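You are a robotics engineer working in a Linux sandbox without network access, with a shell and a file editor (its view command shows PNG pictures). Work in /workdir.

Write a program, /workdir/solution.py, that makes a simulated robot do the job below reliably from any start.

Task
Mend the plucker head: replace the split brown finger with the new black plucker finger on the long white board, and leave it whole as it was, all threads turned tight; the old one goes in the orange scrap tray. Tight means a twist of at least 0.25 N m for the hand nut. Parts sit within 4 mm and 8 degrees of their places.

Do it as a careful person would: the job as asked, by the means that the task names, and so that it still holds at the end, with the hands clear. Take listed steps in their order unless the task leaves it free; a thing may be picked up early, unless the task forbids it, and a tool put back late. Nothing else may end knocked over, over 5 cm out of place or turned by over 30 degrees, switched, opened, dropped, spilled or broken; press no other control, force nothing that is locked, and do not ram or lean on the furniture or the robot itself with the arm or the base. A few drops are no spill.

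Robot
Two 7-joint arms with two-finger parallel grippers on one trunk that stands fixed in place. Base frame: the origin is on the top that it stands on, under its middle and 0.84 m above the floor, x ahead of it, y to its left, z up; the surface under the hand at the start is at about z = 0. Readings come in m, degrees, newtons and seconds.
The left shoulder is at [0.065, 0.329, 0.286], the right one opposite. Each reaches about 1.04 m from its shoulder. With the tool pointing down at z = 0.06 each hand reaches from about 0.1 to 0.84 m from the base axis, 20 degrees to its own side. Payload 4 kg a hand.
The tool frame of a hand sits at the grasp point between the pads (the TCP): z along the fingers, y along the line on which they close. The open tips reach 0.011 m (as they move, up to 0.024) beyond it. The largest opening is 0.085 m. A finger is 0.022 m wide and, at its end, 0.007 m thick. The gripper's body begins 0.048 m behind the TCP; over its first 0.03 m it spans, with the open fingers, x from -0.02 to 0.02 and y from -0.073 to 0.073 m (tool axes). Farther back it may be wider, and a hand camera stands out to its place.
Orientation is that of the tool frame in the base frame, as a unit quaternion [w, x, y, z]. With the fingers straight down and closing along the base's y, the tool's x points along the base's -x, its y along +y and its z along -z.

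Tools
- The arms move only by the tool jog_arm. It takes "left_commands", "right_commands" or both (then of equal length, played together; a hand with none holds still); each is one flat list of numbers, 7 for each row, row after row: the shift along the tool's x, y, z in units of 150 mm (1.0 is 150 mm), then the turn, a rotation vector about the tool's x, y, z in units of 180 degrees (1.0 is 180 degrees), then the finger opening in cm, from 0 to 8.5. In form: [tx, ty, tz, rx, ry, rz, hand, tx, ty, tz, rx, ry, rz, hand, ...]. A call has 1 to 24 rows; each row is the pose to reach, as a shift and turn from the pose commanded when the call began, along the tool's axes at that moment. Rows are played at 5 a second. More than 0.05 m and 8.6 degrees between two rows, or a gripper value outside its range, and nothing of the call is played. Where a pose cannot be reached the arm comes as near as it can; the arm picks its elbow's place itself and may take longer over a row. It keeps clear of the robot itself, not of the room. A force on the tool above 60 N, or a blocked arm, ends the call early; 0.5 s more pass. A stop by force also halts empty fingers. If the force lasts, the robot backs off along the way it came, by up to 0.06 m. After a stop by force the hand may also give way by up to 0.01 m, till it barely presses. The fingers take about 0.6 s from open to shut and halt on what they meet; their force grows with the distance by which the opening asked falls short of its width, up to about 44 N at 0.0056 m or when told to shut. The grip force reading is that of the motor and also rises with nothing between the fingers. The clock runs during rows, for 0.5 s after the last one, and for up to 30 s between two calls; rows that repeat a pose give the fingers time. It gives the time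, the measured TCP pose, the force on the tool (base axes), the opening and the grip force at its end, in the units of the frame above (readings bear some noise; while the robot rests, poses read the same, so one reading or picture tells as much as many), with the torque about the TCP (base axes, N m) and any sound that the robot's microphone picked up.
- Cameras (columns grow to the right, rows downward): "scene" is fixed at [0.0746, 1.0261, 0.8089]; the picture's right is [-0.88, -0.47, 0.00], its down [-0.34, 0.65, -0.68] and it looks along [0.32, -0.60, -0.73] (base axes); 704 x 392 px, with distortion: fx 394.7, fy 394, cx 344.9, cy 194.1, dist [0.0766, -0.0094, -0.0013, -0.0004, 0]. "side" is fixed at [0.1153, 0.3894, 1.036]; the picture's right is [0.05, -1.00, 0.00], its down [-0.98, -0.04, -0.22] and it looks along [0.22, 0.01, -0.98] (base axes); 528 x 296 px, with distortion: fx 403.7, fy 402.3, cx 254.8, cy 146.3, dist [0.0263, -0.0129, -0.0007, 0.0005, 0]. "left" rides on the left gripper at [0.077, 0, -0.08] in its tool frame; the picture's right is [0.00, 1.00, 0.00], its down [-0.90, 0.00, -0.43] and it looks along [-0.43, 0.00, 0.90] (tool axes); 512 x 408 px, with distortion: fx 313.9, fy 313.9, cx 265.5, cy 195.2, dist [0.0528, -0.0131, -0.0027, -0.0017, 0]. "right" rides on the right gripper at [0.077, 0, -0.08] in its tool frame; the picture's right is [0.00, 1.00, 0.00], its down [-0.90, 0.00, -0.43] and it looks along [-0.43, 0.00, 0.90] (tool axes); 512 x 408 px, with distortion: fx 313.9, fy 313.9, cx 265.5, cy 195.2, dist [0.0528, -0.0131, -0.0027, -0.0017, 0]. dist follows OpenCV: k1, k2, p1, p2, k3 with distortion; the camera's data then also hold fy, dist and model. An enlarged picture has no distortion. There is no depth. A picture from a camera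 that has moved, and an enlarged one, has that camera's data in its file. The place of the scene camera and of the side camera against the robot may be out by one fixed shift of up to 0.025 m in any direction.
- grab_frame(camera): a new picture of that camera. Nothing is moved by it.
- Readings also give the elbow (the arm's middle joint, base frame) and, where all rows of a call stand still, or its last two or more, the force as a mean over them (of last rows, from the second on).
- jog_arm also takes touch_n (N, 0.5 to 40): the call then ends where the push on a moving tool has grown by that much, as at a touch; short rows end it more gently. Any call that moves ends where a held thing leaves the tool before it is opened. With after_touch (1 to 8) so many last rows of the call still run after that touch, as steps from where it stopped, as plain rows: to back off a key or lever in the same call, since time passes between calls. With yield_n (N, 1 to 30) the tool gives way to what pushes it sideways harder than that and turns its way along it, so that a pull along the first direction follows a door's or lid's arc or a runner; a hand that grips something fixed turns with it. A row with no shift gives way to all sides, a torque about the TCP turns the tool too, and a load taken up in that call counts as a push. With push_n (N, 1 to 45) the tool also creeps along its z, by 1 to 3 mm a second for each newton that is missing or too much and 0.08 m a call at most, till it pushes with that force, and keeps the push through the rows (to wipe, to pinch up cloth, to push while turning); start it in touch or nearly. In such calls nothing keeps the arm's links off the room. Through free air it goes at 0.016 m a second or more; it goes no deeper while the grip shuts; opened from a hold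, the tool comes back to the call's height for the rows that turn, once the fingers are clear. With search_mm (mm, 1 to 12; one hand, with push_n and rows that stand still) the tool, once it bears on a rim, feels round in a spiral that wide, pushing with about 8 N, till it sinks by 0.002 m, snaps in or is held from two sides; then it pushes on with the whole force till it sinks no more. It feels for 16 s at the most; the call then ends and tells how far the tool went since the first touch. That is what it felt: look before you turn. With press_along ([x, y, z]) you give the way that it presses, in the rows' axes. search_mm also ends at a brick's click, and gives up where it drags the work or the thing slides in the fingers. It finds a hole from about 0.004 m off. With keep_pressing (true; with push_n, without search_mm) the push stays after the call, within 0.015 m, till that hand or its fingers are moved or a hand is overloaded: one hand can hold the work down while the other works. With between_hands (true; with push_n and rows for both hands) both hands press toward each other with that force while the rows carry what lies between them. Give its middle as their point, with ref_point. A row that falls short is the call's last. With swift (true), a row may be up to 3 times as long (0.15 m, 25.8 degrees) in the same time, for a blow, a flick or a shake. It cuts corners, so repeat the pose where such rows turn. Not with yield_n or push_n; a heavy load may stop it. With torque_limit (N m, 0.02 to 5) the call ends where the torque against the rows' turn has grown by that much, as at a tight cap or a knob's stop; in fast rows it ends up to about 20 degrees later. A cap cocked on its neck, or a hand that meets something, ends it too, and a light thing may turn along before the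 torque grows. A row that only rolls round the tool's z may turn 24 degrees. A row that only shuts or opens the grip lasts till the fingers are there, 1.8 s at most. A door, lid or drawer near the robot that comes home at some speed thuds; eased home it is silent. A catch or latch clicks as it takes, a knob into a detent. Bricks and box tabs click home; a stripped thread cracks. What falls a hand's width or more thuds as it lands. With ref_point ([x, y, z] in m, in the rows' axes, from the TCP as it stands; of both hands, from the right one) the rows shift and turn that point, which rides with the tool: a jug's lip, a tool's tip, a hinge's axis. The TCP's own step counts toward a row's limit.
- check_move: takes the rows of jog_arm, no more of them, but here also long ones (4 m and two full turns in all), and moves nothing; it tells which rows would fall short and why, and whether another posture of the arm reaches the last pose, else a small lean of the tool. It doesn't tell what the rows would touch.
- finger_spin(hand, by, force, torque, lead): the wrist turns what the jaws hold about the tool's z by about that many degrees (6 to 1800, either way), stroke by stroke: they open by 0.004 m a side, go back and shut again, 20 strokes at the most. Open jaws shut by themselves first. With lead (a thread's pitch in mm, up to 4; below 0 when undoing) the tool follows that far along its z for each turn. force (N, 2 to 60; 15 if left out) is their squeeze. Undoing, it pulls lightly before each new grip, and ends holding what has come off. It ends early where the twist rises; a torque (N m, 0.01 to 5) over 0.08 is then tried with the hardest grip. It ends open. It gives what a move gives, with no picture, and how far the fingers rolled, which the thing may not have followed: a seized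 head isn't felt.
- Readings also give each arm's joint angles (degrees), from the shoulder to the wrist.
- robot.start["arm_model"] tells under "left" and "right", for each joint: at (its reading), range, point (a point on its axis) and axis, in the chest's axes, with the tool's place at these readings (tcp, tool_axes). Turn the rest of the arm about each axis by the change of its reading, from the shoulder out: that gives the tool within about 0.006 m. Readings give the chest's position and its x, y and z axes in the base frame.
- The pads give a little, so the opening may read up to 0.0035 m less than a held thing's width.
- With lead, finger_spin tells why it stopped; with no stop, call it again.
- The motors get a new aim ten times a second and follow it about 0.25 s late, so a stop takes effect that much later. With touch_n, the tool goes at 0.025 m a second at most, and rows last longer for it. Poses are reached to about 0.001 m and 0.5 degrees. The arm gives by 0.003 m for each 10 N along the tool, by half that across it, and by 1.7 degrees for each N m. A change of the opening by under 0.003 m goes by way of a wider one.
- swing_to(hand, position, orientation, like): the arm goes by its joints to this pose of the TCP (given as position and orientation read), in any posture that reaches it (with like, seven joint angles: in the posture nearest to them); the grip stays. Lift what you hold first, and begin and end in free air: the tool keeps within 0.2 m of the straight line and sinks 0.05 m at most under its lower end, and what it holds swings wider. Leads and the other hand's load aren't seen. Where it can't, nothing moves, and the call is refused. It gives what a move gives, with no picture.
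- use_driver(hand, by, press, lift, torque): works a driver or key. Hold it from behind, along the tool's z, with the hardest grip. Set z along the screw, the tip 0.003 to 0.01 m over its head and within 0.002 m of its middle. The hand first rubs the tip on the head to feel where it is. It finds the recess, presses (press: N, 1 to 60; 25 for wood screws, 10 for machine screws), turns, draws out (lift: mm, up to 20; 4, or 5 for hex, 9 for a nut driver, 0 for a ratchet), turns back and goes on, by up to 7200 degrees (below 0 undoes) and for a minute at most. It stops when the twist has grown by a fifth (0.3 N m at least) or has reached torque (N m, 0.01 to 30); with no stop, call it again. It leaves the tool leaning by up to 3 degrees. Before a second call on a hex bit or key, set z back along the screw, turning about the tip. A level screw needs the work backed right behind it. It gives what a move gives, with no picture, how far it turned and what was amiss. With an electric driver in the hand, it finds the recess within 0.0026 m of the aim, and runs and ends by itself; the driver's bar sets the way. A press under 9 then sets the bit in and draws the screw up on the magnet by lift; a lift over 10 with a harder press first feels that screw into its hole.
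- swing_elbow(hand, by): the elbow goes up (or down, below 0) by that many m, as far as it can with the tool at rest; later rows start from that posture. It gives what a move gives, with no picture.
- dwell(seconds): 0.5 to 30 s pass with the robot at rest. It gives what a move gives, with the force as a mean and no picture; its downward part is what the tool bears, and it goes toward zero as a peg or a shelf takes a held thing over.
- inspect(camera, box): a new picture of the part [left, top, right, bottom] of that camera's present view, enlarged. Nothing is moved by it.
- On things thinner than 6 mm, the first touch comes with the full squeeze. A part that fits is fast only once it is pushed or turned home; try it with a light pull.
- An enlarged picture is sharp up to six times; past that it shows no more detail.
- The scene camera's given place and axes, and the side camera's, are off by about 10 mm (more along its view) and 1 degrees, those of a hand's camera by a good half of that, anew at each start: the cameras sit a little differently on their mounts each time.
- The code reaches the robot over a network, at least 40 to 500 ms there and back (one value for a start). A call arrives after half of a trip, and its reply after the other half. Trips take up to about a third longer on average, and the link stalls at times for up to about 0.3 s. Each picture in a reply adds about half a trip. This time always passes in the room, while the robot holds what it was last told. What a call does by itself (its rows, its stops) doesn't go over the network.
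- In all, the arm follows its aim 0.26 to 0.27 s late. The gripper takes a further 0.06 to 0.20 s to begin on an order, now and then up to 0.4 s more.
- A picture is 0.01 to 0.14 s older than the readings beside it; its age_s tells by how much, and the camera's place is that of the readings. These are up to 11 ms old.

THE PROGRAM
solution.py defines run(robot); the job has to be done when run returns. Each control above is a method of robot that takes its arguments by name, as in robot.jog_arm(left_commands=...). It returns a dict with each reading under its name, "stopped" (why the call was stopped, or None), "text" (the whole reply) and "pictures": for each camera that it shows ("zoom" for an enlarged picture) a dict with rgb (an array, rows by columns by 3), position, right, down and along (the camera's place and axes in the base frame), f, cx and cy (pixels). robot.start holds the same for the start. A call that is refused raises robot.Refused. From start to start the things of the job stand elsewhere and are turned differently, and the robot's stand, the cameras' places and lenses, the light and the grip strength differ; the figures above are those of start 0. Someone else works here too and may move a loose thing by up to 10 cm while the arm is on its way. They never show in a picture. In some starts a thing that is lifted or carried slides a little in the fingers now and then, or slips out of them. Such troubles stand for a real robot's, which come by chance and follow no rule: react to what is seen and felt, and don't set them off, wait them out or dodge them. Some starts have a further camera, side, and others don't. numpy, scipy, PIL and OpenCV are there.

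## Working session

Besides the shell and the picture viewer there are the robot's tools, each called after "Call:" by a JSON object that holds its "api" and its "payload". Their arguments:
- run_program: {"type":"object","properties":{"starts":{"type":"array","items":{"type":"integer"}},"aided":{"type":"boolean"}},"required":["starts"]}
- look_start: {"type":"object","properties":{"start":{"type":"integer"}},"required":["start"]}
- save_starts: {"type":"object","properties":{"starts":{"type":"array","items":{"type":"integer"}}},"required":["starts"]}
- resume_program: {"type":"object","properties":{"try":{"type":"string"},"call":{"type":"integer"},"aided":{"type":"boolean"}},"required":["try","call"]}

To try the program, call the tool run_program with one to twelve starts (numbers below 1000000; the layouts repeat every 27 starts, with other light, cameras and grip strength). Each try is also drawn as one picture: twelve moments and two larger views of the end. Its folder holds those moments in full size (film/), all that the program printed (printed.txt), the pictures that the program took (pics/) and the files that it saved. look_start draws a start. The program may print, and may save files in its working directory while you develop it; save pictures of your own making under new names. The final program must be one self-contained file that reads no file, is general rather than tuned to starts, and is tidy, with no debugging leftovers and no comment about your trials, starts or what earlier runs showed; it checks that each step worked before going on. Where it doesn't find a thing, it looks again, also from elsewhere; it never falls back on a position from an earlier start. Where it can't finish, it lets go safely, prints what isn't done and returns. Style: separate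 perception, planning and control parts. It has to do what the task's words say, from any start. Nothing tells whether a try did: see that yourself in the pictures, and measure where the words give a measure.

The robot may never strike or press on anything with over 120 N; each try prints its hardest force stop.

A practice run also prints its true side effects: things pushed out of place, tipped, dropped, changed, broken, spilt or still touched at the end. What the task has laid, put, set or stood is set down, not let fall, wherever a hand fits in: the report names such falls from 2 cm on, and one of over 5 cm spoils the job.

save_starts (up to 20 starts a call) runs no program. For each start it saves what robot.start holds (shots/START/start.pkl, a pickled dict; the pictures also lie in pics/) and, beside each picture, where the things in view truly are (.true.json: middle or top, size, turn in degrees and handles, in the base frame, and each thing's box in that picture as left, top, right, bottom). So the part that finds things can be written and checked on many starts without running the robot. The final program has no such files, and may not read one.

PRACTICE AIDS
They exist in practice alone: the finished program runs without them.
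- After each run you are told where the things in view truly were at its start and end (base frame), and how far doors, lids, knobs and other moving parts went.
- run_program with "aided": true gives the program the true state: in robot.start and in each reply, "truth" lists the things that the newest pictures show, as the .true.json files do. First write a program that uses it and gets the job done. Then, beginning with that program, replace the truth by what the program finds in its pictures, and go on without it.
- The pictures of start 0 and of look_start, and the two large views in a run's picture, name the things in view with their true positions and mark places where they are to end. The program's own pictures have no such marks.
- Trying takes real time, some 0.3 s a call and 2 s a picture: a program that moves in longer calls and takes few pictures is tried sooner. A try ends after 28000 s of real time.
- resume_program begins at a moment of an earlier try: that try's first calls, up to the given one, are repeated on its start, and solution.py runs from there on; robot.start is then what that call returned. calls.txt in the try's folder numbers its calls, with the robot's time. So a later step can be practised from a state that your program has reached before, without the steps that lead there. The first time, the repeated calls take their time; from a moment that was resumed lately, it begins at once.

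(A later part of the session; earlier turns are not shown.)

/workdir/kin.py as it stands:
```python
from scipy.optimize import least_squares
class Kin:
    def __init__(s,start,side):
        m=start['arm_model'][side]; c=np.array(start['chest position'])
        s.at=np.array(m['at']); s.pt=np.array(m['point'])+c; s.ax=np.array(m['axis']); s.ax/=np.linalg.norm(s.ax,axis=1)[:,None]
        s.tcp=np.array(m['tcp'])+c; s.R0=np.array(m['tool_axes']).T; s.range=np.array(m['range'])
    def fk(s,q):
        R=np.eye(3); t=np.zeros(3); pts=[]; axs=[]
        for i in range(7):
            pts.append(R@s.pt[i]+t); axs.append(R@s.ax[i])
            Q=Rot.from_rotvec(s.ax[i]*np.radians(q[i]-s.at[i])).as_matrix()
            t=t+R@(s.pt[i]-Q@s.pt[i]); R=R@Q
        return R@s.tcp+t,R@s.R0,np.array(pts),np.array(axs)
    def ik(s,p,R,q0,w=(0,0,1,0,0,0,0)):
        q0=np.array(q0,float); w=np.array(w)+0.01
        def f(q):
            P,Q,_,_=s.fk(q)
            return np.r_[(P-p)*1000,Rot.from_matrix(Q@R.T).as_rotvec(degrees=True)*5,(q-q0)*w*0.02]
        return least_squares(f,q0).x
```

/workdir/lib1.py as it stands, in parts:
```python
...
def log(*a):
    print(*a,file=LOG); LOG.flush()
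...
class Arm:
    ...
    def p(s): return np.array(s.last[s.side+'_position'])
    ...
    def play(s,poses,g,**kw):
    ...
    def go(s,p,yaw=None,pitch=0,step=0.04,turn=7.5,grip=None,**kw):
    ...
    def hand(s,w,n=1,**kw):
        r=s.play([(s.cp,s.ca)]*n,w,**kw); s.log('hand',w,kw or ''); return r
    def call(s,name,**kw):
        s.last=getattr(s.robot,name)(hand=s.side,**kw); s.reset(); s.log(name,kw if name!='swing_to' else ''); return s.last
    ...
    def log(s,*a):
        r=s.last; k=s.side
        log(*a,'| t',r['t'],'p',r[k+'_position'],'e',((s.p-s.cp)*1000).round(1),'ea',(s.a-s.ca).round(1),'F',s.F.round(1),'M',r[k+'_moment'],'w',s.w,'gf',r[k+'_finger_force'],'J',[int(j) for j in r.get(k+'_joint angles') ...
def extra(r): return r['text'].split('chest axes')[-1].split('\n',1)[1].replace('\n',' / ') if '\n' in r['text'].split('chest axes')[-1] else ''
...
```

```bash
cd /workdir; cut -c1-300 runs/012_start15/log.txt | sed -n '7,200p'; for s in 0 4 6; do echo; tail -n 7 runs/012_start$s/log.txt | cut -c1-300; done
```

```text
   shot 2 nut pre [('hand nut', [0.37, 0.33, 0.1], -90.0, 0)]
go [0.37  0.33  0.113] [180.   0.]  | t 20.6 p [0.3691, 0.3303, 0.1109] e [-0.9  0.3 -2.1] ea [ 0.1 -0.2 -0.1] F [ 0.2 -0.1  0.2] M [-0.01, -0.02, 0.03] w 0.0552 gf 0.0 J [-9, 19, -11, 127, 6, 33, -7]  
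finger_spin {'by': -1800, 'lead': -1.5, 'force': 25} | t 84.0 p [0.3697, 0.3297, 0.115] e [0. 0. 0.] ea [0. 0. 0.] F [0.3 0.2 0. ] M [0.03, -0.01, -0.03] w 0.0611 gf 0.0 J [55, 46, 88, 129, -54, 62, -175]  fingers rolled: -780.0 / strokes: 5
    {'name': 'hand nut', 'centre': [0.37, 0.33, 0.103], 'size': [0.042, 0.04, 0.022], 'yaw': -30.0, 'tilt': 0, 'foot_top_z': [0.092, 0.114]} {'name': 'plucker hub', 'centre': [0.37, 0.33, 0.061], 'size': [0.19, 0.19, 0.093], 'yaw': -90.0, 'tilt': 0, 'foot_top_z': [0.014, 0.107]}
finger_spin {'by': -1800, 'lead': -1.5, 'force': 25} | t 155.0 p [0.3697, 0.3293, 0.1186] e [0. 0. 0.] ea [0. 0. 0.] F [-0.   0.1  0.1] M [-0.03, 0.0, 0.0] w 0.0615 gf 0.1 J [56, 47, 90, 128, -53, 65, -175]  fingers rolled: -720.0 / strokes: 5
    {'name': 'hand nut', 'centre': [0.37, 0.33, 0.106], 'size': [0.042, 0.04, 0.022], 'yaw': -31.0, 'tilt': 0, 'foot_top_z': [0.095, 0.117]} {'name': 'plucker hub', 'centre': [0.37, 0.33, 0.061], 'size': [0.19, 0.19, 0.093], 'yaw': -90.0, 'tilt': 0, 'foot_top_z': [0.014, 0.107]}
finger_spin {'by': -1800, 'lead': -1.5, 'force': 25} | t 224.9 p [0.3696, 0.3296, 0.1269] e [0. 0. 0.] ea [0. 0. 0.] F [0.2 0.2 0.4] M [0.0, 0.01, -0.01] w 0.042 gf 41.5 J [57, 53, 97, 127, -55, 72, -172] it has come off its thread and is still held fingers rolled: -720.0 / strokes: 5 / stopped: it 
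    {'name': 'hand nut', 'centre': [0.37, 0.33, 0.115], 'size': [0.042, 0.04, 0.022], 'yaw': -30.0, 'tilt': 1, 'foot_top_z': [0.103, 0.126]} {'name': 'plucker hub', 'centre': [0.37, 0.33, 0.061], 'size': [0.19, 0.19, 0.093], 'yaw': -90.0, 'tilt': 0, 'foot_top_z': [0.014, 0.107]}
go [0.37 0.33 0.15] [419.7   0. ]  | t 225.7 p [0.3698, 0.3298, 0.1498] e [-0.2 -0.2 -0.2] ea [ 0.  -0.2  0.3] F [-0.8  1.4 -0.6] M [-0.05, 0.01, 0.02] w 0.042 gf 41.4 J [58, 53, 102, 126, -53, 77, -171]  
go [0.33 0.4  0.16] [200.   0.]  | t 233.0 p [0.3302, 0.3999, 0.1602] e [ 0.2 -0.1  0.2] ea [0.  0.1 0.1] F [-1.3  0.1 -0.6] M [0.0, 0.02, 0.0] w 0.042 gf 41.9 J [28, 11, 50, 129, -12, 43, 10]  
swing_elbow {'by': 0.3} | t 233.9 p [0.3302, 0.3999, 0.1601] e [0. 0. 0.] ea [0. 0. 0.] F [ 0.6  0.3 -0.7] M [0.0, 0.01, -0.02] w 0.042 gf 41.3 J [28, 11, 50, 129, -12, 43, 10]  
elbow | t 233.9 p [0.3302, 0.3999, 0.1601] e [ 0.2 -0.1  0.1] ea [0.1 0.1 0.1] F [ 0.6  0.3 -0.7] M [0.0, 0.01, -0.02] w 0.042 gf 41.3 J [28, 11, 50, 129, -12, 43, 10]  
   shot 3 nut held [('hand nut', [0.33, 0.4, 0.148], 110.0, 1)]
go [0.3  0.17 0.15] [146.3   0. ]  | t 237.1 p [0.3003, 0.1695, 0.1474] e [ 0.3 -0.5 -2.6] ea [ 0.1 -0.1 -0.1] F [0.  0.2 0.4] M [-0.01, 0.01, -0.01] w 0.042 gf 41.6 J [57, 12, 28, 128, -8, 40, 10]  
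go [0.3  0.17 0.05] [146.3   0. ]  | t 239.1 p [0.2986, 0.1678, 0.0504] e [-1.4 -2.2  0.4] ea [ 0.1 -0.1 -0.1] F [-0.6  0.2 -0.6] M [0.02, 0.01, 0.0] w 0.042 gf 41.8 J [46, 27, 16, 135, -23, 19, 23]  
   shot 4 nut held [('hand nut', [0.298, 0.168, 0.038], 57.0, 1)]
go [0.3  0.17 0.03] [146.3   0. ] {'touch_n': 3} | t 240.9 p [0.3007, 0.169, 0.0374] e [0. 0. 0.] ea [ 0.1 -0.1 -0.1] F [-0.5  0.5  0.5] M [-0.04, -0.04, 0.05] w 0.042 gf 41.9 J [44, 30, 14, 135, -24, 16, 25] stopped in row 6 (left hand): the force on the tool changed  stopped in row 6 (left hand): 
hand 5.5  | t 241.9 p [0.3008, 0.169, 0.0373] e [ 0.1  0.  -0.1] ea [ 0.1 -0.1 -0.1] F [-0.3 -0.1 -0.1] M [-0.01, 0.02, -0.03] w 0.055 gf 0.1 J [44, 30, 14, 135, -24, 16, 25]  
go [0.3  0.17 0.15] [146.3   0. ]  | t 243.1 p [0.3005, 0.1719, 0.1512] e [0.5 1.9 1.2] ea [0.1 0.  0. ] F [-0.1  0.   0.1] M [0.02, 0.0, 0.0] w 0.055 gf 0.0 J [57, 11, 28, 128, -8, 41, 10]  
   shot 5 nut down [('hand nut', [0.3, 0.169, 0.025], 57.0, 0)]
go [0.37 0.33 0.15] [180.   0.]  | t 244.8 p [0.3695, 0.3302, 0.1513] e [-0.5  0.2  1.3] ea [0.2 0.2 0.1] F [-0.1  0.5  0.2] M [0.0, 0.03, -0.02] w 0.0454 gf 0.1 J [33, 15, 41, 125, -15, 43, 17]  
swing_elbow {'by': 0.3} | t 246.7 p [0.3699, 0.3298, 0.1515] e [0. 0. 0.] ea [0. 0. 0.] F [-0.4  0.1  0.7] M [-0.01, 0.04, 0.0] w 0.0454 gf 0.0 J [7, 13, 9, 124, -3, 41, 3]  
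elbow | t 246.7 p [0.3699, 0.3298, 0.1515] e [-0.1 -0.2  1.5] ea [-0.   0.2 -0.1] F [-0.4  0.1  0.7] M [-0.01, 0.04, 0.0] w 0.0454 gf 0.0 J [7, 13, 9, 124, -3, 41, 3]  
   shot 6 plate pre [('er plate', [0.37, 0.33, 0.069], -90.0, 0), ('cker hub', [0.37, 0.33, 0.061], -90.0, 0)]
go [0.37  0.33  0.086] [180.   0.]  | t 248.4 p [0.3699, 0.3315, 0.0864] e [-0.1  1.5  0.4] ea [-0.   0.1 -0.1] F [-0.6 -0.3  0.2] M [0.01, -0.03, -0.05] w 0.0454 gf 0.0 J [5, 22, 7, 129, -6, 27, 6]  
hand 0  | t 249.9 p [0.3702, 0.3308, 0.0869] e [0.2 0.8 0.9] ea [-0.   0.1 -0.1] F [-0.6 -1.5  0.6] M [-0.01, -0.07, 0.01] w 0.0342 gf 41.8 J [5, 22, 7, 129, -6, 28, 6]  
go [0.37  0.33  0.155] [180.   0.]  | t 251.3 p [0.3696, 0.3315, 0.1553] e [-0.4  1.5  0.3] ea [-0.   0.2 -0.1] F [-0.1  0.1 -1.7] M [0.0, 0.0, -0.04] w 0.0342 gf 41.7 J [7, 13, 9, 124, -2, 42, 3]  
   shot 7 plate held [('er plate', [0.37, 0.331, 0.137], -90.0, 0), ('cker hub', [0.37, 0.33, 0.061], -90.0, 0)]
go [0.335 0.575 0.155] [225.   0.]  | t 253.6 p [0.3325, 0.5764, 0.1546] e [-2.5  1.4 -0.4] ea [-0.1 -0.  -0.3] F [ 0.4 -0.4 -1.9] M [0.01, 0.02, -0.01] w 0.0342 gf 41.1 J [-22, 20, 25, 115, -11, 47, 9]  
go [0.335 0.575 0.06 ] [225.   0.]  | t 254.7 p [0.3331, 0.5762, 0.0609] e [-1.9  1.2  0.9] ea [-0.1 -0.  -0.3] F [-0.1  0.2 -1.4] M [-0.03, 0.01, 0.01] w 0.0342 gf 41.7 J [-27, 31, 19, 120, -19, 30, 16]  
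   shot 8 plate held [('er plate', [0.333, 0.576, 0.043], -45.0, 0)]
go [0.335 0.575 0.04 ] [225.   0.] {'touch_n': 4} | t 256.2 p [0.3342, 0.5754, 0.0519] e [0. 0. 0.] ea [-0.2 -0.  -0.3] F [-0.3 -0.4 -0.5] M [-0.08, -0.08, -0.04] w 0.0342 gf 41.8 J [-28, 33, 18, 121, -20, 28, 17] stopped in row 4 (left hand): the force on the tool changed  stopped in row 4 (left ha
hand 4.5  | t 257.4 p [0.3342, 0.5756, 0.0518] e [ 0.   0.2 -0.1] ea [-0.2 -0.  -0.3] F [-0.1  0.  -0.1] M [0.01, 0.0, -0.05] w 0.0453 gf 0.0 J [-28, 33, 18, 121, -20, 28, 17]  
go [0.335 0.575 0.15 ] [225.   0.]  | t 258.6 p [0.3353, 0.5748, 0.1499] e [ 0.3 -0.2 -0.1] ea [-0.1  0.  -0.1] F [-0.4  0.5 -0.3] M [-0.02, -0.07, -0.01] w 0.0453 gf 0.1 J [-22, 20, 25, 115, -12, 46, 9]  
   shot 9 plate down [('er plate', [0.334, 0.576, 0.034], -45.0, 0)]
go [0.33 0.33 0.2 ] [180.   0.]  | t 261.5 p [0.3311, 0.3306, 0.1985] e [ 1.1  0.6 -1.5] ea [ 0.5 -0.1 -0.1] F [ 0.4  0.6 -0.8] M [0.01, 0.0, -0.01] w 0.0453 gf 0.0 J [5, 3, 6, 125, 0, 51, 0]  
   shot 10 bare [('cker hub', [0.37, 0.33, 0.061], -90.0, 0), ('n finger', [0.307, 0.356, 0.064], -90.0, 0)]
go [0.307 0.356 0.14 ] [157.5   0. ]  | t 262.8 p [0.309, 0.3558, 0.1391] e [ 2.  -0.2 -0.9] ea [ 0.  -0.2 -0.2] F [-0.2  0.9 -0.1] M [-0.01, 0.02, 0.01] w 0.0354 gf 0.1 J [0, 8, 6, 135, -1, 36, 30]  
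   shot 11 brown pre [('n finger', [0.307, 0.356, 0.064], -90.0, 0)]
go [0.307 0.356 0.088] [157.5   0. ]  | t 264.4 p [0.307, 0.3571, 0.0869] e [ 0.   1.1 -1.1] ea [0.1 0.  0. ] F [ 0.5 -0.6 -0.4] M [0.01, 0.01, 0.01] w 0.0354 gf 0.0 J [-2, 17, 5, 139, -4, 22, 33]  
hand 0  | t 265.4 p [0.3071, 0.3571, 0.087] e [ 0.1  1.1 -1. ] ea [ 0.1  0.1 -0. ] F [-0.   0.   0.4] M [-0.01, 0.01, 0.05] w 0.0169 gf 42.3 J [-2, 17, 5, 139, -4, 22, 33]  
go [0.307 0.356 0.175] [157.5   0. ]  | t 267.0 p [0.3066, 0.357, 0.1741] e [-0.4  1.  -0.9] ea [ 0.1  0.1 -0. ] F [-0.5  0.2 -0.4] M [0.04, -0.01, -0.01] w 0.0169 gf 42.2 J [0, 3, 6, 131, 0, 44, 29]  
   shot 12 brown held [('n finger', [0.307, 0.357, 0.151], -91.0, 2)]
go [0.34  0.77  0.175] [225.   0.]  | t 270.8 p [0.3374, 0.7679, 0.175] e [-2.6 -2.1  0. ] ea [ 0.1  0.1 -0.2] F [ 0.6 -0.5 -0.6] M [0.0, -0.02, 0.0] w 0.0169 gf 42.2 J [-39, 36, 31, 84, -19, 64, 28]  
   shot 13 tray [('n finger', [0.338, 0.768, 0.152], -23.0, 2), ('er scrap', None, -90.0, None)]
go [0.34  0.77  0.088] [225.   0.]  | t 272.1 p [0.3377, 0.77, 0.0886] e [-2.3  0.   0.6] ea [ 0.1  0.2 -0.2] F [ 0.  -0.4 -0.2] M [0.0, 0.0, -0.04] w 0.0169 gf 41.8 J [-41, 43, 27, 89, -23, 52, 31]  
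go [0.34 0.77 0.06] [225.   0.] {'touch_n': 3} | t 273.8 p [0.3391, 0.7695, 0.0763] e [0. 0. 0.] ea [ 0.1  0.1 -0.2] F [ 0.2 -0.3  0.8] M [-0.01, 0.02, -0.01] w 0.0169 gf 41.7 J [-40, 44, 28, 89, -25, 51, 32] stopped in row 5 (left hand): the force on the tool changed  stopped in row 5 (left hand): 
hand 3  | t 274.8 p [0.3398, 0.7704, 0.0761] e [ 0.7  0.9 -0.2] ea [ 0.1  0.1 -0.2] F [ 0.1 -0.1  0. ] M [-0.01, 0.04, 0.04] w 0.0299 gf 0.0 J [-40, 44, 28, 89, -24, 51, 32]  
go [0.34 0.77 0.16] [225.   0.]  | t 276.5 p [0.341, 0.77, 0.1587] e [ 1.   0.  -1.3] ea [ 0.1  0.2 -0.2] F [ 0.2  1.2 -0.2] M [0.05, 0.01, -0.03] w 0.0299 gf 0.0 J [-39, 38, 30, 84, -20, 62, 29]  
   shot 14 brown down [('n finger', [0.34, 0.769, 0.053], -23.0, 0), ('er scrap', None, -90.0, None)]
go [0.3  0.33 0.24] [180.   0.]  | t 280.4 p [0.302, 0.3314, 0.2394] e [ 2.   1.4 -0.6] ea [0.1 0.1 0.1] F [-0.6  0.  -0.1] M [-0.03, 0.0, 0.0] w 0.0299 gf 0.0 J [5, -4, 5, 124, 0, 60, 0]  
   shot 15 survey [('r finger', [0.228, 0.343, 0.049], -10.0, 0), ('cker hub', [0.37, 0.33, 0.061], -90.0, 0)]
go [0.233  0.3434 0.1563] [184.4 -16.2]  | t 281.9 p [0.2338, 0.3437, 0.1557] e [ 0.8  0.3 -0.6] ea [-0.  -0.3 -0.1] F [ 0.2 -0.1 -0.3] M [0.05, -0.02, 0.0] w 0.035 gf 0.1 J [2, 9, 7, 132, 0, 54, 1]  
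   shot 16 spare pre [('r finger', [0.228, 0.343, 0.049], -10.0, 0)]
go [0.233  0.3434 0.0663] [184.4 -16.2]  | t 283.8 p [0.2351, 0.3463, 0.0648] e [ 2.1  2.9 -1.5] ea [-0.  -0.3 -0.1] F [-1.1 -0.1  1.1] M [0.01, -0.01, -0.01] w 0.035 gf 0.0 J [0, 25, 6, 139, -4, 31, 5]  
hand 0  | t 285.0 p [0.235, 0.3462, 0.0651] e [ 2.   2.8 -1.2] ea [-0.1 -0.3 -0. ] F [ 0.  -0.1  0.5] M [-0.03, -0.01, -0.02] w 0.0171 gf 42.0 J [0, 25, 6, 139, -4, 31, 5]  
go [0.233  0.3434 0.1763] [184.4 -16.2]  | t 286.8 p [0.2343, 0.3444, 0.1754] e [ 1.3  1.  -0.9] ea [-0.  -0.  -0.2] F [ 0.3  0.2 -0.1] M [-0.01, -0.01, -0.02] w 0.0171 gf 41.8 J [2, 6, 7, 131, 0, 58, 1]  
   shot 17 spare held [('r finger', [0.228, 0.344, 0.16], -10.0, 4)]
rel [-0.0018 -0.      0.0166]
go [0.3128 0.3536 0.1794] [157.5 -16.2]  | t 289.3 p [0.3143, 0.3545, 0.1769] e [ 1.5  0.9 -2.5] ea [ 0.3 -0.  -0.2] F [0.3 0.1 0. ] M [0.03, -0.01, 0.0] w 0.0171 gf 41.7 J [4, 14, 3, 119, 5, 61, 17]  
go [0.3128 0.3536 0.1044] [157.5 -16.2]  | t 290.3 p [0.3156, 0.3536, 0.1029] e [ 2.8  0.  -1.5] ea [ 0.3 -0.  -0.2] F [-0.2 -0.1  0.1] M [-0.03, -0.04, -0.01] w 0.0171 gf 41.9 J [4, 24, 3, 124, 6, 46, 16]  
   shot 18 over socket [('r finger', [0.309, 0.356, 0.087], -37.0, 4), ('cker hub', [0.37, 0.33, 0.061], -90.0, 0)]
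go [0.3128 0.3536 0.0744] [157.5 -16.2] {'touch_n': 4} | t 292.8 p [0.3142, 0.3548, 0.0801] e [0. 0. 0.] ea [ 0.3 -0.  -0.2] F [-0.6  0.2 -0.2] M [0.01, 0.0, -0.01] w 0.0171 gf 41.5 J [3, 27, 3, 126, 6, 41, 15] stopped in row 8 (left hand): the force on the tool changed  stopped in row 8 (left hand)
   shot 19 in socket [('r finger', [0.308, 0.358, 0.064], -37.0, 4), ('cker hub', [0.37, 0.33, 0.061], -90.0, 0)]
hand 3  | t 293.9 p [0.3136, 0.3556, 0.0802] e [-0.6  0.8  0.1] ea [ 0.3 -0.  -0.3] F [ 0.3 -0.2  0.7] M [0.04, -0.05, 0.02] w 0.0298 gf 0.1 J [3, 27, 3, 126, 6, 41, 15]  
go [0.3128 0.3536 0.1694] [157.5 -16.2]  | t 295.5 p [0.3128, 0.3534, 0.1687] e [-0.  -0.2 -0.7] ea [ 0.3  0.1 -0.2] F [-0.2 -0.2 -0.2] M [0.01, 0.0, 0.0] w 0.0298 gf 0.1 J [3, 15, 2, 120, 6, 59, 17]  
   shot 20 inserted [('r finger', [0.307, 0.357, 0.064], -37.0, 0), ('cker hub', [0.37, 0.33, 0.061], -90.0, 0)]
go [0.335 0.575 0.17 ] [225.   0.]  | t 299.0 p [0.3338, 0.5735, 0.1694] e [-1.2 -1.5 -0.6] ea [-0.2  0.1  0. ] F [0.5 0.1 0. ] M [-0.03, 0.01, 0.03] w 0.045 gf 0.0 J [-23, 18, 23, 113, -9, 49, 7]  
   shot 21 plate pre [('er plate', [0.334, 0.576, 0.034], -45.0, 0)]
go [0.334 0.576 0.12 ] [225.   0.]  | t 300.1 p [0.332, 0.5732, 0.1193] e [-2.  -2.8 -0.7] ea [-0.1 -0.1 -0. ] F [ 1.4 -1.1 -0.3] M [-0.03, 0.0, 0.01] w 0.045 gf 0.0 J [-25, 23, 21, 118, -13, 40, 10]  
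go [0.334 0.576 0.051] [225.   0.]  | t 301.7 p [0.3344, 0.5743, 0.0499] e [ 0.4 -1.7 -1.1] ea [-0.1  0.   0. ] F [-0.1  0.3  0. ] M [-0.01, 0.02, 0.03] w 0.045 gf 0.1 J [-30, 33, 16, 121, -19, 28, 15]  
hand 0  | t 302.9 p [0.3343, 0.5744, 0.05] e [ 0.3 -1.6 -1. ] ea [-0.1  0.   0. ] F [0.1 0.2 0.2] M [-0.16, -0.25, 0.02] w 0.0341 gf 42.6 J [-30, 33, 16, 121, -19, 28, 15]  
go [0.334 0.576 0.16 ] [225.   0.]  | t 304.8 p [0.333, 0.5759, 0.1594] e [-1.  -0.1 -0.6] ea [-0.1  0.   0. ] F [-0.3 -0.1 -2. ] M [0.01, 0.0, -0.03] w 0.0341 gf 41.8 J [-24, 19, 23, 114, -10, 47, 8]  
   shot 22 plate held [('er plate', [0.334, 0.576, 0.144], -45.0, 0)]
go [0.37 0.33 0.16] [180.   0.]  | t 307.7 p [0.3699, 0.3287, 0.1582] e [-0.1 -1.3 -1.8] ea [0.1 0.3 0. ] F [-0.3 -1.1 -1.2] M [-0.02, -0.03, 0.0] w 0.0341 gf 42.0 J [4, 12, 4, 124, -1, 43, 1]  
   shot 23 plate over [('er plate', [0.371, 0.329, 0.142], -90.0, 0), ('cker hub', [0.37, 0.33, 0.061], -90.0, 0)]
go [0.369 0.331 0.15 ] [180.   0.]  | t 309.4 p [0.3691, 0.3296, 0.1476] e [ 0.1 -1.4 -2.4] ea [0.1 0.2 0. ] F [ 0.1 -0.3 -2.5] M [-0.02, 0.01, 0.0] w 0.0341 gf 41.6 J [3, 13, 4, 125, -1, 40, 2]  
   shot 24 plate over [('er plate', [0.37, 0.33, 0.132], -90.0, 0), ('cker hub', [0.37, 0.33, 0.061], -90.0, 0)]
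go [0.369 0.331 0.08 ] [180.   0.] {'touch_n': 5} | t 313.8 p [0.3698, 0.3302, 0.085] e [0. 0. 0.] ea [0.1 0.3 0. ] F [-0.4 -0.1  0. ] M [0.07, 0.1, 0.08] w 0.0341 gf 41.6 J [2, 22, 3, 129, -3, 27, 3] stopped in row 18 (left hand): the force on the tool changed stopped in row 18 (left hand): the for
   shot 25 plate on [('er plate', [0.371, 0.33, 0.069], -90.0, 0), ('cker hub', [0.37, 0.33, 0.061], -90.0, 0), ('r finger', [0.307, 0.357, 0.064], -37.0, 0)]
hand 4.5  | t 314.9 p [0.3698, 0.3302, 0.085] e [0. 0. 0.] ea [0.1 0.3 0. ] F [-0.2  0.1  0. ] M [0.0, 0.01, 0.01] w 0.0452 gf 0.0 J [2, 22, 3, 129, -3, 27, 3]  
go [0.369 0.331 0.17 ] [180.   0.]  | t 316.5 p [0.368, 0.3315, 0.1704] e [-1.   0.5  0.4] ea [0.1 0.3 0. ] F [ 0.1  0.3 -0.7] M [0.01, 0.02, -0.02] w 0.0452 gf 0.0 J [3, 10, 4, 123, -1, 45, 2]  
   shot 26 plate on [('er plate', [0.371, 0.33, 0.069], -90.0, 0), ('cker hub', [0.37, 0.33, 0.061], -90.0, 0), ('r finger', [0.307, 0.357, 0.064], -37.0, 0)]
go [0.3  0.17 0.15] [146.3   0. ]  | t 318.2 p [0.2981, 0.1698, 0.1487] e [-1.9 -0.2 -1.3] ea [ 0.1 -0.2 -0.4] F [0.  0.2 0. ] M [0.01, 0.02, 0.0] w 0.0553 gf 0.1 J [25, 12, -10, 127, 4, 40, -4]  
   shot 27 nut pre [('hand nut', [0.3, 0.169, 0.025], 57.0, 0)]
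go [0.3   0.169 0.06 ] [146.3   0. ]  | t 319.6 p [0.2993, 0.1681, 0.061] e [-0.7 -0.9  1. ] ea [ 0.2 -0.3 -0.2] F [-0.2  0.  -0.6] M [-0.02, -0.06, 0.01] w 0.0553 gf 0.1 J [28, 25, -7, 134, 9, 20, -9]  
go [0.3   0.169 0.04 ] [146.3   0. ]  | t 320.4 p [0.2992, 0.1687, 0.0401] e [-0.8 -0.3  0.1] ea [ 0.3 -0.2 -0.2] F [-0.3 -0.1  0.9] M [0.02, -0.01, -0.01] w 0.0553 gf 0.2 J [29, 29, -5, 135, 10, 15, -10]  
hand 0  | t 322.1 p [0.2994, 0.1689, 0.0398] e [-0.6 -0.1 -0.2] ea [ 0.2 -0.2 -0.2] F [ 0.2 -0.1  0.2] M [0.05, 0.0, -0.03] w 0.042 gf 41.7 J [30, 29, -5, 135, 10, 15, -10]  
go [0.3   0.169 0.15 ] [146.3   0. ]  | t 323.9 p [0.2992, 0.1689, 0.1506] e [-0.8 -0.1  0.6] ea [ 0.2 -0.2 -0.2] F [ 0.3  0.9 -1.3] M [-0.02, 0.02, 0.04] w 0.042 gf 41.5 J [24, 12, -11, 127, 3, 41, -4]  
   shot 28 nut held [('hand nut', [0.3, 0.169, 0.136], 57.0, 0)]
go [0.37 0.33 0.14] [180.   0.]  | t 325.6 p [0.3686, 0.3326, 0.1402] e [-1.4  2.6  0.2] ea [0.3 0.3 0. ] F [ 0.1 -0.4 -0.8] M [0.01, 0.0, -0.02] w 0.042 gf 41.6 J [1, 14, 3, 125, -1, 39, 1]  
   shot 29 nut over [('hand nut', [0.369, 0.333, 0.126], 90.0, 1), ('cker hub', [0.37, 0.33, 0.061], -90.0, 0)]
go [0.371 0.327 0.135] [180.   0.]  | t 326.6 p [0.3699, 0.3283, 0.136] e [-1.1  1.3  1. ] ea [ 0.1  0.2 -0.2] F [-0.6  0.4 -0.8] M [0.02, -0.02, 0.0] w 0.042 gf 41.6 J [2, 15, 3, 126, -1, 38, 0]  
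   shot 30 nut over [('hand nut', [0.371, 0.328, 0.121], 90.0, 1), ('cker hub', [0.37, 0.33, 0.061], -90.0, 0)]
go [0.371 0.327 0.115] [180.   0.] {'touch_n': 4} | t 328.1 p [0.3697, 0.3295, 0.1312] e [0. 0. 0.] ea [ 0.2  0.2 -0.2] F [-1.6  1.9 -1. ] M [0.05, 0.05, -0.02] w 0.042 gf 41.7 J [2, 16, 3, 126, -1, 37, 1] stopped in row 4 (left hand): the force on the tool changed  stopped in row 4 (left hand): the
   shot 31 nut on [('hand nut', [0.37, 0.329, 0.116], 90.0, 1), ('cker hub', [0.37, 0.33, 0.061], -90.0, 0)]
finger_spin {'by': 1800, 'lead': 1.5, 'force': 20, 'torque': 0.4} | t 353.4 p [0.366, 0.3273, 0.1309] e [0. 0. 0.] ea [0. 0. 0.] F [-0.   0.1  0.5] M [0.0, 0.0, 0.04] w 0.0 gf 34.1 J [-30, 20, -39, 125, 20, 40, 37] the grip shut on nothing fingers rolled: 240.0 / strokes: 2 / stopped: the grip shut 
    {'name': 'hand nut', 'centre': [0.321, 0.33, 0.065], 'size': [0.042, 0.04, 0.022], 'yaw': -32.0, 'tilt': 180, 'foot_top_z': [0.054, 0.076]} {'name': 'plucker hub', 'centre': [0.37, 0.33, 0.061], 'size': [0.19, 0.19, 0.093], 'yaw': -90.0, 'tilt': 0, 'foot_top_z': [0.014, 0.107]}
go [0.366  0.3273 0.15  ] [120.2   0. ]  | t 354.7 p [0.3654, 0.3262, 0.1505] e [-0.6 -1.1  0.5] ea [-0.2 -0.2 -0.3] F [-0.2 -0.1 -0.3] M [0.01, 0.01, -0.04] w 0.0552 gf 0.1 J [-32, 18, -41, 124, 17, 43, 40]  
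go [0.32 0.33 0.25] [180.   0.]  | t 357.0 p [0.3204, 0.3298, 0.2498] e [ 0.4 -0.2 -0.2] ea [ 0.2  0.1 -0.2] F [ 0.3  0.9 -0.4] M [-0.01, -0.03, -0.03] w 0.0548 gf 0.1 J [-35, -1, -33, 119, -1, 62, 1]  
   shot 32 end [('hand nut', [0.321, 0.33, 0.065], -32.0, 180), ('cker hub', [0.37, 0.33, 0.061], -90.0, 0), ('er plate', [0.371, 0.33, 0.069], -90.0, 0), ('r finger', [0.307, 0.357, 0.064], -37.0, 0)]

go [0.37 0.33 0.15] [230.4   0. ]  | t 279.5 p [0.3698, 0.3301, 0.1497] e [-0.2  0.1 -0.3] ea [-0.3 -0.1 -0. ] F [ 0.7  0.4 -0.3] M [0.04, 0.04, -0.03] w 0.0416 gf 44.2 J [33, 16, 41, 125, -15, 43, -32]  
go [0.33 0.4  0.16] [200.   0.]  | t 281.2 p [0.3307, 0.3996, 0.1602] e [ 0.7 -0.4  0.2] ea [-0.2 -0.1  0.1] F [-0.3 -0.3 -1. ] M [0.01, -0.01, 0.0] w 0.0416 gf 44.0 J [18, 10, 38, 129, -9, 43, 6]  
swing_elbow {'by': 0.3} | t 282.2 p [0.331, 0.3996, 0.16] e [0. 0. 0.] ea [0. 0. 0.] F [1.  0.9 0.9] M [0.01, 0.0, 0.03] w 0.0416 gf 43.5 J [18, 10, 38, 129, -9, 43, 6]  
elbow | t 282.2 p [0.331, 0.3996, 0.16] e [ 1.  -0.4  0. ] ea [-0.1 -0.1 -0. ] F [1.  0.9 0.9] M [0.01, 0.0, 0.03] w 0.0416 gf 43.5 J [18, 10, 38, 129, -9, 43, 6]  
   shot 3 nut held [('hand nut', [0.331, 0.399, 0.133], -61.0, 3)]
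go [0.235 0.45  0.15 ] [214.4   0. ]  | t 284.0 p [0.235, 0.451, 0.1495] e [ 0.   1.  -0.5] ea [ 0.  -0.1  0.1] F [ 0.   0.  -0.9] M [0.0, 0.02, 0.02] w 0.0416 gf 43.9 J [9, 2, 46, 140, -2, 38, 5]  
go [0.235 0.45  0.05 ] [214.4   0. ]  | t 287.2 p [0.2364, 0.4511, 0.0802] e [ 1.4  1.1 30.2] ea [-0.1 -0.1 -0.1] F [-0.3  0.3 -0.7] M [-0.02, 0.0, 0.0] w 0.0416 gf 43.3 J [-64, 21, -37, 144, 35, 22, -38]  

go [0.37 0.33 0.15] [419.9   0. ]  | t 225.6 p [0.3704, 0.3292, 0.1504] e [ 0.4 -0.8  0.4] ea [ 0.  -0.1 -0.1] F [ 1.6  0.1 -0.6] M [-0.01, 0.02, 0.01] w 0.0417 gf 34.8 J [58, 51, 100, 126, -52, 75, -173]  
go [0.33 0.4  0.16] [200.   0.]  | t 232.8 p [0.33, 0.3998, 0.1611] e [ 0.  -0.2  1.1] ea [ 0.  -0.1 -0.2] F [ 0.5 -1.1 -0.1] M [0.03, 0.02, 0.0] w 0.0417 gf 34.4 J [27, 10, 48, 129, -11, 43, 8]  
swing_elbow {'by': 0.3} | t 233.7 p [0.33, 0.3999, 0.1606] e [0. 0. 0.] ea [0. 0. 0.] F [ 0.4  0.3 -0.6] M [-0.01, -0.01, 0.03] w 0.0417 gf 34.9 J [27, 11, 48, 129, -11, 43, 9]  
elbow | t 233.7 p [0.33, 0.3999, 0.1606] e [ 0.  -0.1  0.6] ea [ 0.1 -0.1 -0.2] F [ 0.4  0.3 -0.6] M [-0.01, -0.01, 0.03] w 0.0417 gf 34.9 J [27, 11, 48, 129, -11, 43, 9]  
   shot 3 nut held [('hand nut', [0.33, 0.4, 0.146], 110.0, 0)]
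go [0.235 0.45  0.15 ] [214.4   0. ]  | t 235.4 p [0.2349, 0.4508, 0.1499] e [-0.1  0.8 -0.1] ea [ 0.1  0.  -0.1] F [ 0.3 -0.4  0.3] M [0.0, -0.04, 0.01] w 0.0417 gf 34.4 J [19, 1, 57, 140, -2, 38, 4]  
go [0.235 0.45  0.05 ] [214.4   0. ]  | t 238.9 p [0.2351, 0.4509, 0.1499] e [0. 0. 0.] ea [ 0.1  0.  -0.1] F [ 0.  -0.2 -0.3] M [0.01, -0.01, 0.04] w 0.0003 gf 26.6 J [-53, 3, -18, 138, 1, 38, -1] stopped in row 1 (left hand): the held thing left the tool;  stopped in row 1 (left hand): the held th

go [0.37 0.33 0.15] [419.   0.]  | t 227.0 p [0.3698, 0.3308, 0.1493] e [-0.2  0.8 -0.7] ea [0. 0. 0.] F [ 0.4 -0.4 -0.8] M [0.02, 0.04, 0.01] w 0.0419 gf 33.4 J [58, 51, 100, 126, -52, 75, -172]  
go [0.33 0.4  0.16] [200.   0.]  | t 234.3 p [0.3297, 0.4003, 0.1587] e [-0.3  0.3 -1.3] ea [0.4 0.  0. ] F [-0.4 -0.7  0.1] M [0.04, -0.02, -0.03] w 0.0419 gf 34.0 J [26, 11, 48, 129, -12, 43, 9]  
swing_elbow {'by': 0.3} | t 235.2 p [0.3298, 0.4001, 0.1595] e [0. 0. 0.] ea [0. 0. 0.] F [-0.2 -1.1 -0.7] M [-0.03, 0.02, -0.03] w 0.0419 gf 33.6 J [27, 11, 48, 129, -12, 43, 9]  
elbow | t 235.2 p [0.3298, 0.4001, 0.1595] e [-0.2  0.1 -0.5] ea [0.3 0.  0. ] F [-0.2 -1.1 -0.7] M [-0.03, 0.02, -0.03] w 0.0419 gf 33.6 J [27, 11, 48, 129, -12, 43, 9]  
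   shot 3 nut held [('hand nut', [0.33, 0.4, 0.146], 110.0, 1)]
go [0.235 0.45  0.15 ] [214.4   0. ]  | t 236.9 p [0.2338, 0.4493, 0.1491] e [-1.2 -0.7 -0.9] ea [0.4 0.1 0.1] F [ 0.3 -0.2 -0.9] M [0.02, 0.01, -0.01] w 0.0419 gf 33.7 J [19, 1, 57, 141, -2, 38, 4]  
go [0.235 0.45  0.05 ] [214.4   0. ]  | t 243.2 p [0.234, 0.45, 0.0818] e [-1.   0.  31.8] ea [ 0.1 -0.1 -0. ] F [-0.4  0.  -0.1] M [-0.01, -0.01, -0.02] w 0.0419 gf 33.7 J [-80, 28, -59, 144, 53, 31, -59]  
```

View /workdir/runs/012_start15/film.png

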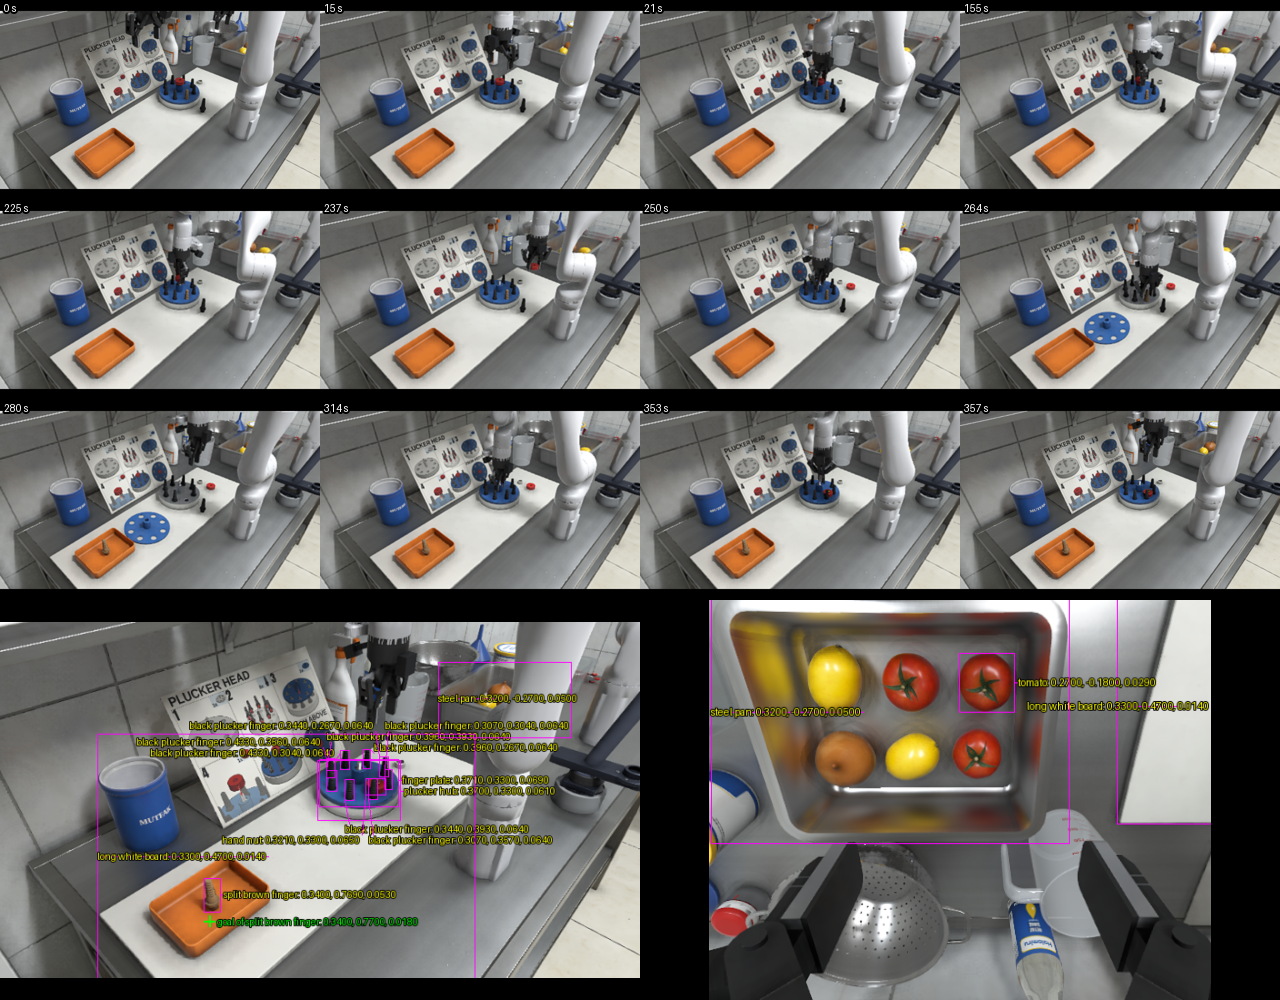

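```bash
cd /workdir && tail -n 18 runs/012_start15/calls.txt | cut -c1-150; sed -n 6,20p runs/012_start0/log.txt | cut -c1-280
cat > ex.py <<'E'
def run(robot):
    try: job(robot)
    except Halt as e: print('HALT',e)
def T(r,n='hand nut'):
    return [(t['centre'],t['yaw'],t['tilt']) for t in r['truth'] if t['name'] in (n,'plucker hub')]
def job(robot):
    L=Arm(robot,'left'); L.grip=0; L.cp=np.array([0.37,0.33,0.14]); L.ca=np.array([180.,0,0])
    rng=np.random.default_rng(0)
    for k in range(5):
        L.go([0.33+rng.uniform(-.03,.03),0.33+rng.uniform(-.15,.15),0.15],180+rng.uniform(-30,30))
        G=np.array([0.37,0.33,0.145]); L.go(G,180)
        for i in range(4):
            e=L.p-G; L.play([(L.cp-e*0.8,L.ca)],0); log('   corr',((L.p-G)*1000).round(1),((L.cp-G)*1000).round(1))
        L.play([(L.cp+[0,0,-0.003*j],L.ca) for j in (1,2,3)],0); log('   down',((L.p-G)*1000).round(1))
    G=np.array([0.3695,0.330,0.136])
    for i in range(4):
        e=L.p-G; L.play([(L.cp-e*0.8,L.ca)],0); log('   corr',((L.p-G)*1000).round(1),T(L.last))
    L.go(L.cp+[0,0,-0.018],step=0.003,touch_n=3); log(T(L.last))
    L.hand(0,2,push_n=8,search_mm=4); log(L.last['stopped'],extra(L.last),T(L.last))
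    for k in range(2):
        a=L.ca.copy(); L.play([(L.cp,a-[7.5*j,0,0]) for j in range(1,13)],0,push_n=5,torque_limit=0.3); L.log('turn'); log(T(L.last))
    p0=L.cp.copy(); L.play([(p0+[0,0,0.001*j],L.ca) for j in range(1,5)],0,touch_n=4); L.log('pull'); log(T(L.last))
    if not L.last['stopped']: return
    for k in range(5):
        r=L.call('finger_spin',by=1800,lead=1.5,force=20,torque=0.4); log(r['stopped'],extra(r),T(r))
        if r['stopped']: break
    L.hand(0); 
    a=L.ca.copy(); L.play([(L.cp,a-[1*j,0,0]) for j in range(1,13)],0,torque_limit=0.35); L.log('tight'); log(T(L.last))
    L.hand(0,3); log(T(L.last))
    L.hand(5.5)
    L.go([*L.p[:2],0.15]); L.go([0.32,0.33,0.25],180)
E
cat lib1.py kin.py ex.py > solution.py
```

```text
91 318.2 s jog_arm
92 318.3 s grab_frame
93 319.6 s jog_arm
94 320.4 s jog_arm
95 322.1 s jog_arm
96 323.9 s jog_arm
97 323.9 s grab_frame
98 325.6 s jog_arm
99 325.7 s grab_frame
100 325.8 s inspect
101 326.6 s jog_arm
102 326.7 s grab_frame
103 328.1 s jog_arm
104 328.2 s grab_frame
105 353.4 s finger_spin
106 354.7 s jog_arm
107 357.0 s jog_arm
108 357.1 s grab_frame
go [0.37 0.33 0.15] [180.   0.]  | t 13.3 p [0.3707, 0.3294, 0.1498] e [ 0.7 -0.6 -0.2] ea [ 0.1 -0.3 -0.2] F [ 0.5 -0.6 -0.1] M [0.02, 0.01, 0.0] w 0.0554 gf 0.0 J [-2, 14, -2, 124, 1, 42, -1]  
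   shot 2 nut pre [('hand nut', [0.37, 0.33, 0.1], -90.0, 0)]
go [0.37  0.33  0.113] [180.   0.]  | t 14.7 p [0.3695, 0.3301, 0.1131] e [-0.5  0.1  0.1] ea [ 0.1  0.  -0.2] F [0.  0.5 0.6] M [-0.01, 0.02, -0.03] w 0.0554 gf 0.0 J [-2, 18, -2, 127, 1, 33, -1]  
finger_spin {'by': -1800, 'lead': -1.5, 'force': 25} | t 77.5 p [0.3697, 0.33, 0.1171] e [0. 0. 0.] ea [0. 0. 0.] F [-0.2 -0.2 -0. ] M [0.0, -0.02, -0.01] w 0.0615 gf 0.2 J [55, 46, 88, 129, -54, 63, -175]  fingers rolled: -780.0 / strokes: 5
    {'name': 'hand nut', 'centre': [0.37, 0.33, 0.103], 'size': [0.042, 0.04, 0.022], 'yaw': -31.0, 'tilt': 0, 'foot_top_z': [0.092, 0.114]} {'name': 'plucker hub', 'centre': [0.37, 0.33, 0.061], 'size': [0.19, 0.19, 0.093], 'yaw': -90.0, 'tilt': 0, 'foot_top_z': [0.014, 0.107]}
finger_spin {'by': -1800, 'lead': -1.5, 'force': 25} | t 149.3 p [0.37, 0.3298, 0.1195] e [0. 0. 0.] ea [0. 0. 0.] F [ 0.1  0.1 -0.1] M [0.02, -0.04, -0.05] w 0.0613 gf 0.0 J [56, 47, 90, 128, -54, 64, -175]  fingers rolled: -720.0 / strokes: 5
    {'name': 'hand nut', 'centre': [0.37, 0.33, 0.106], 'size': [0.042, 0.04, 0.022], 'yaw': -30.0, 'tilt': 0, 'foot_top_z': [0.095, 0.117]} {'name': 'plucker hub', 'centre': [0.37, 0.33, 0.061], 'size': [0.19, 0.19, 0.093], 'yaw': -90.0, 'tilt': 0, 'foot_top_z': [0.014, 0.107]}
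finger_spin {'by': -1800, 'lead': -1.5, 'force': 25} | t 221.1 p [0.3701, 0.3299, 0.1227] e [0. 0. 0.] ea [0. 0. 0.] F [-0.3 -0.1 -0.3] M [-0.01, -0.02, 0.02] w 0.0613 gf 0.0 J [56, 51, 94, 128, -55, 70, -171]  fingers rolled: -720.0 / strokes: 5
    {'name': 'hand nut', 'centre': [0.37, 0.33, 0.109], 'size': [0.042, 0.04, 0.022], 'yaw': -31.0, 'tilt': 0, 'foot_top_z': [0.098, 0.12]} {'name': 'plucker hub', 'centre': [0.37, 0.33, 0.061], 'size': [0.19, 0.19, 0.093], 'yaw': -90.0, 'tilt': 0, 'foot_top_z': [0.014, 0.107]}
finger_spin {'by': -1800, 'lead': -1.5, 'force': 25} | t 244.5 p [0.3699, 0.3295, 0.1227] e [0. 0. 0.] ea [0. 0. 0.] F [ 0.1 -0.4 -0. ] M [0.01, -0.01, 0.01] w 0.0613 gf 0.0 J [39, 22, 52, 128, -28, 41, -48] it turns too hard, or the strokes slip, at about 1.31 N m fingers rolled
    {'name': 'hand nut', 'centre': [0.37, 0.33, 0.109], 'size': [0.042, 0.04, 0.022], 'yaw': -32.0, 'tilt': 0, 'foot_top_z': [0.098, 0.12]} {'name': 'plucker hub', 'centre': [0.37, 0.33, 0.061], 'size': [0.19, 0.19, 0.093], 'yaw': -90.0, 'tilt': 0, 'foot_top_z': [0.014, 0.107]}
finger_spin {'by': -1800, 'lead': -1.5, 'force': 25} | t 277.8 p [0.3695, 0.3295, 0.1223] e [0. 0. 0.] ea [0. 0. 0.] F [ 0.  -0.1  0. ] M [0.02, -0.01, 0.0] w 0.06 gf 0.1 J [30, 19, 38, 127, -20, 38, -27] it turns too hard, or the strokes slip, at about 1.21 N m fingers rolled: -
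    {'name': 'hand nut', 'centre': [0.37, 0.33, 0.109], 'size': [0.042, 0.04, 0.022], 'yaw': -32.0, 'tilt': 0, 'foot_top_z': [0.098, 0.12]} {'name': 'plucker hub', 'centre': [0.37, 0.33, 0.061], 'size': [0.19, 0.19, 0.093], 'yaw': -90.0, 'tilt': 0, 'foot_top_z': [0.014, 0.107]}
go [0.37 0.33 0.15] [230.4   0. ]  | t 279.5 p [0.3698, 0.3301, 0.1497] e [-0.2  0.1 -0.3] ea [-0.3 -0.1 -0. ] F [ 0.7  0.4 -0.3] M [0.04, 0.04, -0.03] w 0.0416 gf 44.2 J [33, 16, 41, 125, -15, 43, -32]  
go [0.33 0.4  0.16] [200.   0.]  | t 281.2 p [0.3307, 0.3996, 0.1602] e [ 0.7 -0.4  0.2] ea [-0.2 -0.1  0.1] F [-0.3 -0.3 -1. ] M [0.01, -0.01, 0.0] w 0.0416 gf 44.0 J [18, 10, 38, 129, -9, 43, 6]  
```

Call:
{"api": "resume_program", "payload": {"try": "012_start15", "call": 98, "aided": true}}

```text
start 15: the program ran to its end; ended at 578 s after 53 calls; force stops 0; side effects: none; picture: runs/013_start15/film.png
truly, at the start (base frame, m): black plucker finger middle [0.396, 0.267, 0.064], turned -90.0 degrees; black plucker finger middle [0.433, 0.304, 0.064], turned -90.0 degrees; black plucker finger middle [0.433, 0.356, 0.064], turned -90.0 degrees; black plucker finger middle [0.396, 0.393, 0.064], turned -90.0 degrees; black plucker finger middle [0.344, 0.393, 0.064], turned -90.0 degrees; black plucker finger middle [0.228, 0.343, 0.049], turned -11.0 degrees; black plucker finger middle [0.307, 0.304, 0.064], turned -90.0 degrees; black plucker finger middle [0.344, 0.267, 0.064], turned -90.0 degrees; finger plate middle [0.37, 0.33, 0.069], turned -90.0 degrees; hand nut middle [0.37, 0.33, 0.1], turned -90.0 degrees; split brown finger middle [0.307, 0.356, 0.064], turned -90.0 degrees; plucker scrap top [0.34, 0.77, 0.018], turned -90.0 degrees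; spray bottle trigger middle [0.613, 0.07, 0.225], turned to -0.0 degrees (shut 0.0, open 20.0); measuring jug middle [0.51, -0.07, 0.073], turned -90.0 degrees; lid middle [0.66, -0.1, 0.228], turned -90.0 degrees; tomato middle [0.36, -0.19, 0.03], turned 40.0 degrees
truly, at the end (base frame, m): black plucker finger middle [0.396, 0.267, 0.063], turned -90.0 degrees; black plucker finger middle [0.433, 0.304, 0.064], turned -90.0 degrees; black plucker finger middle [0.433, 0.356, 0.063], turned -90.0 degrees; black plucker finger middle [0.396, 0.393, 0.063], turned -90.0 degrees; black plucker finger middle [0.344, 0.393, 0.063], turned -90.0 degrees; black plucker finger middle [0.307, 0.356, 0.063], turned -37.0 degrees; black plucker finger middle [0.307, 0.304, 0.063], turned -90.0 degrees; black plucker finger middle [0.344, 0.267, 0.063], turned -90.0 degrees; finger plate middle [0.371, 0.33, 0.069], turned -90.0 degrees; hand nut middle [0.37, 0.33, 0.1], turned 58.0 degrees; split brown finger middle [0.34, 0.769, 0.053], turned -23.0 degrees; plucker scrap top [0.34, 0.77, 0.018], turned -90.0 degrees; plucker hub middle [0.37, 0.33, 0.061], turned -90.0 degrees; long white board middle [0.33, 0.47, 0.014], turned -90.0 degrees; tomato middle [0.27, -0.18, 0.029], turned 0.0 degrees; steel pan middle [0.32, -0.27, 0.05], turned -90.0 degrees
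truly, parts that move: spray bottle trigger turns from 0 (shut) to 20 (open) degrees: -0 at the start, -0 to -0 on the way, -0 at the end
```

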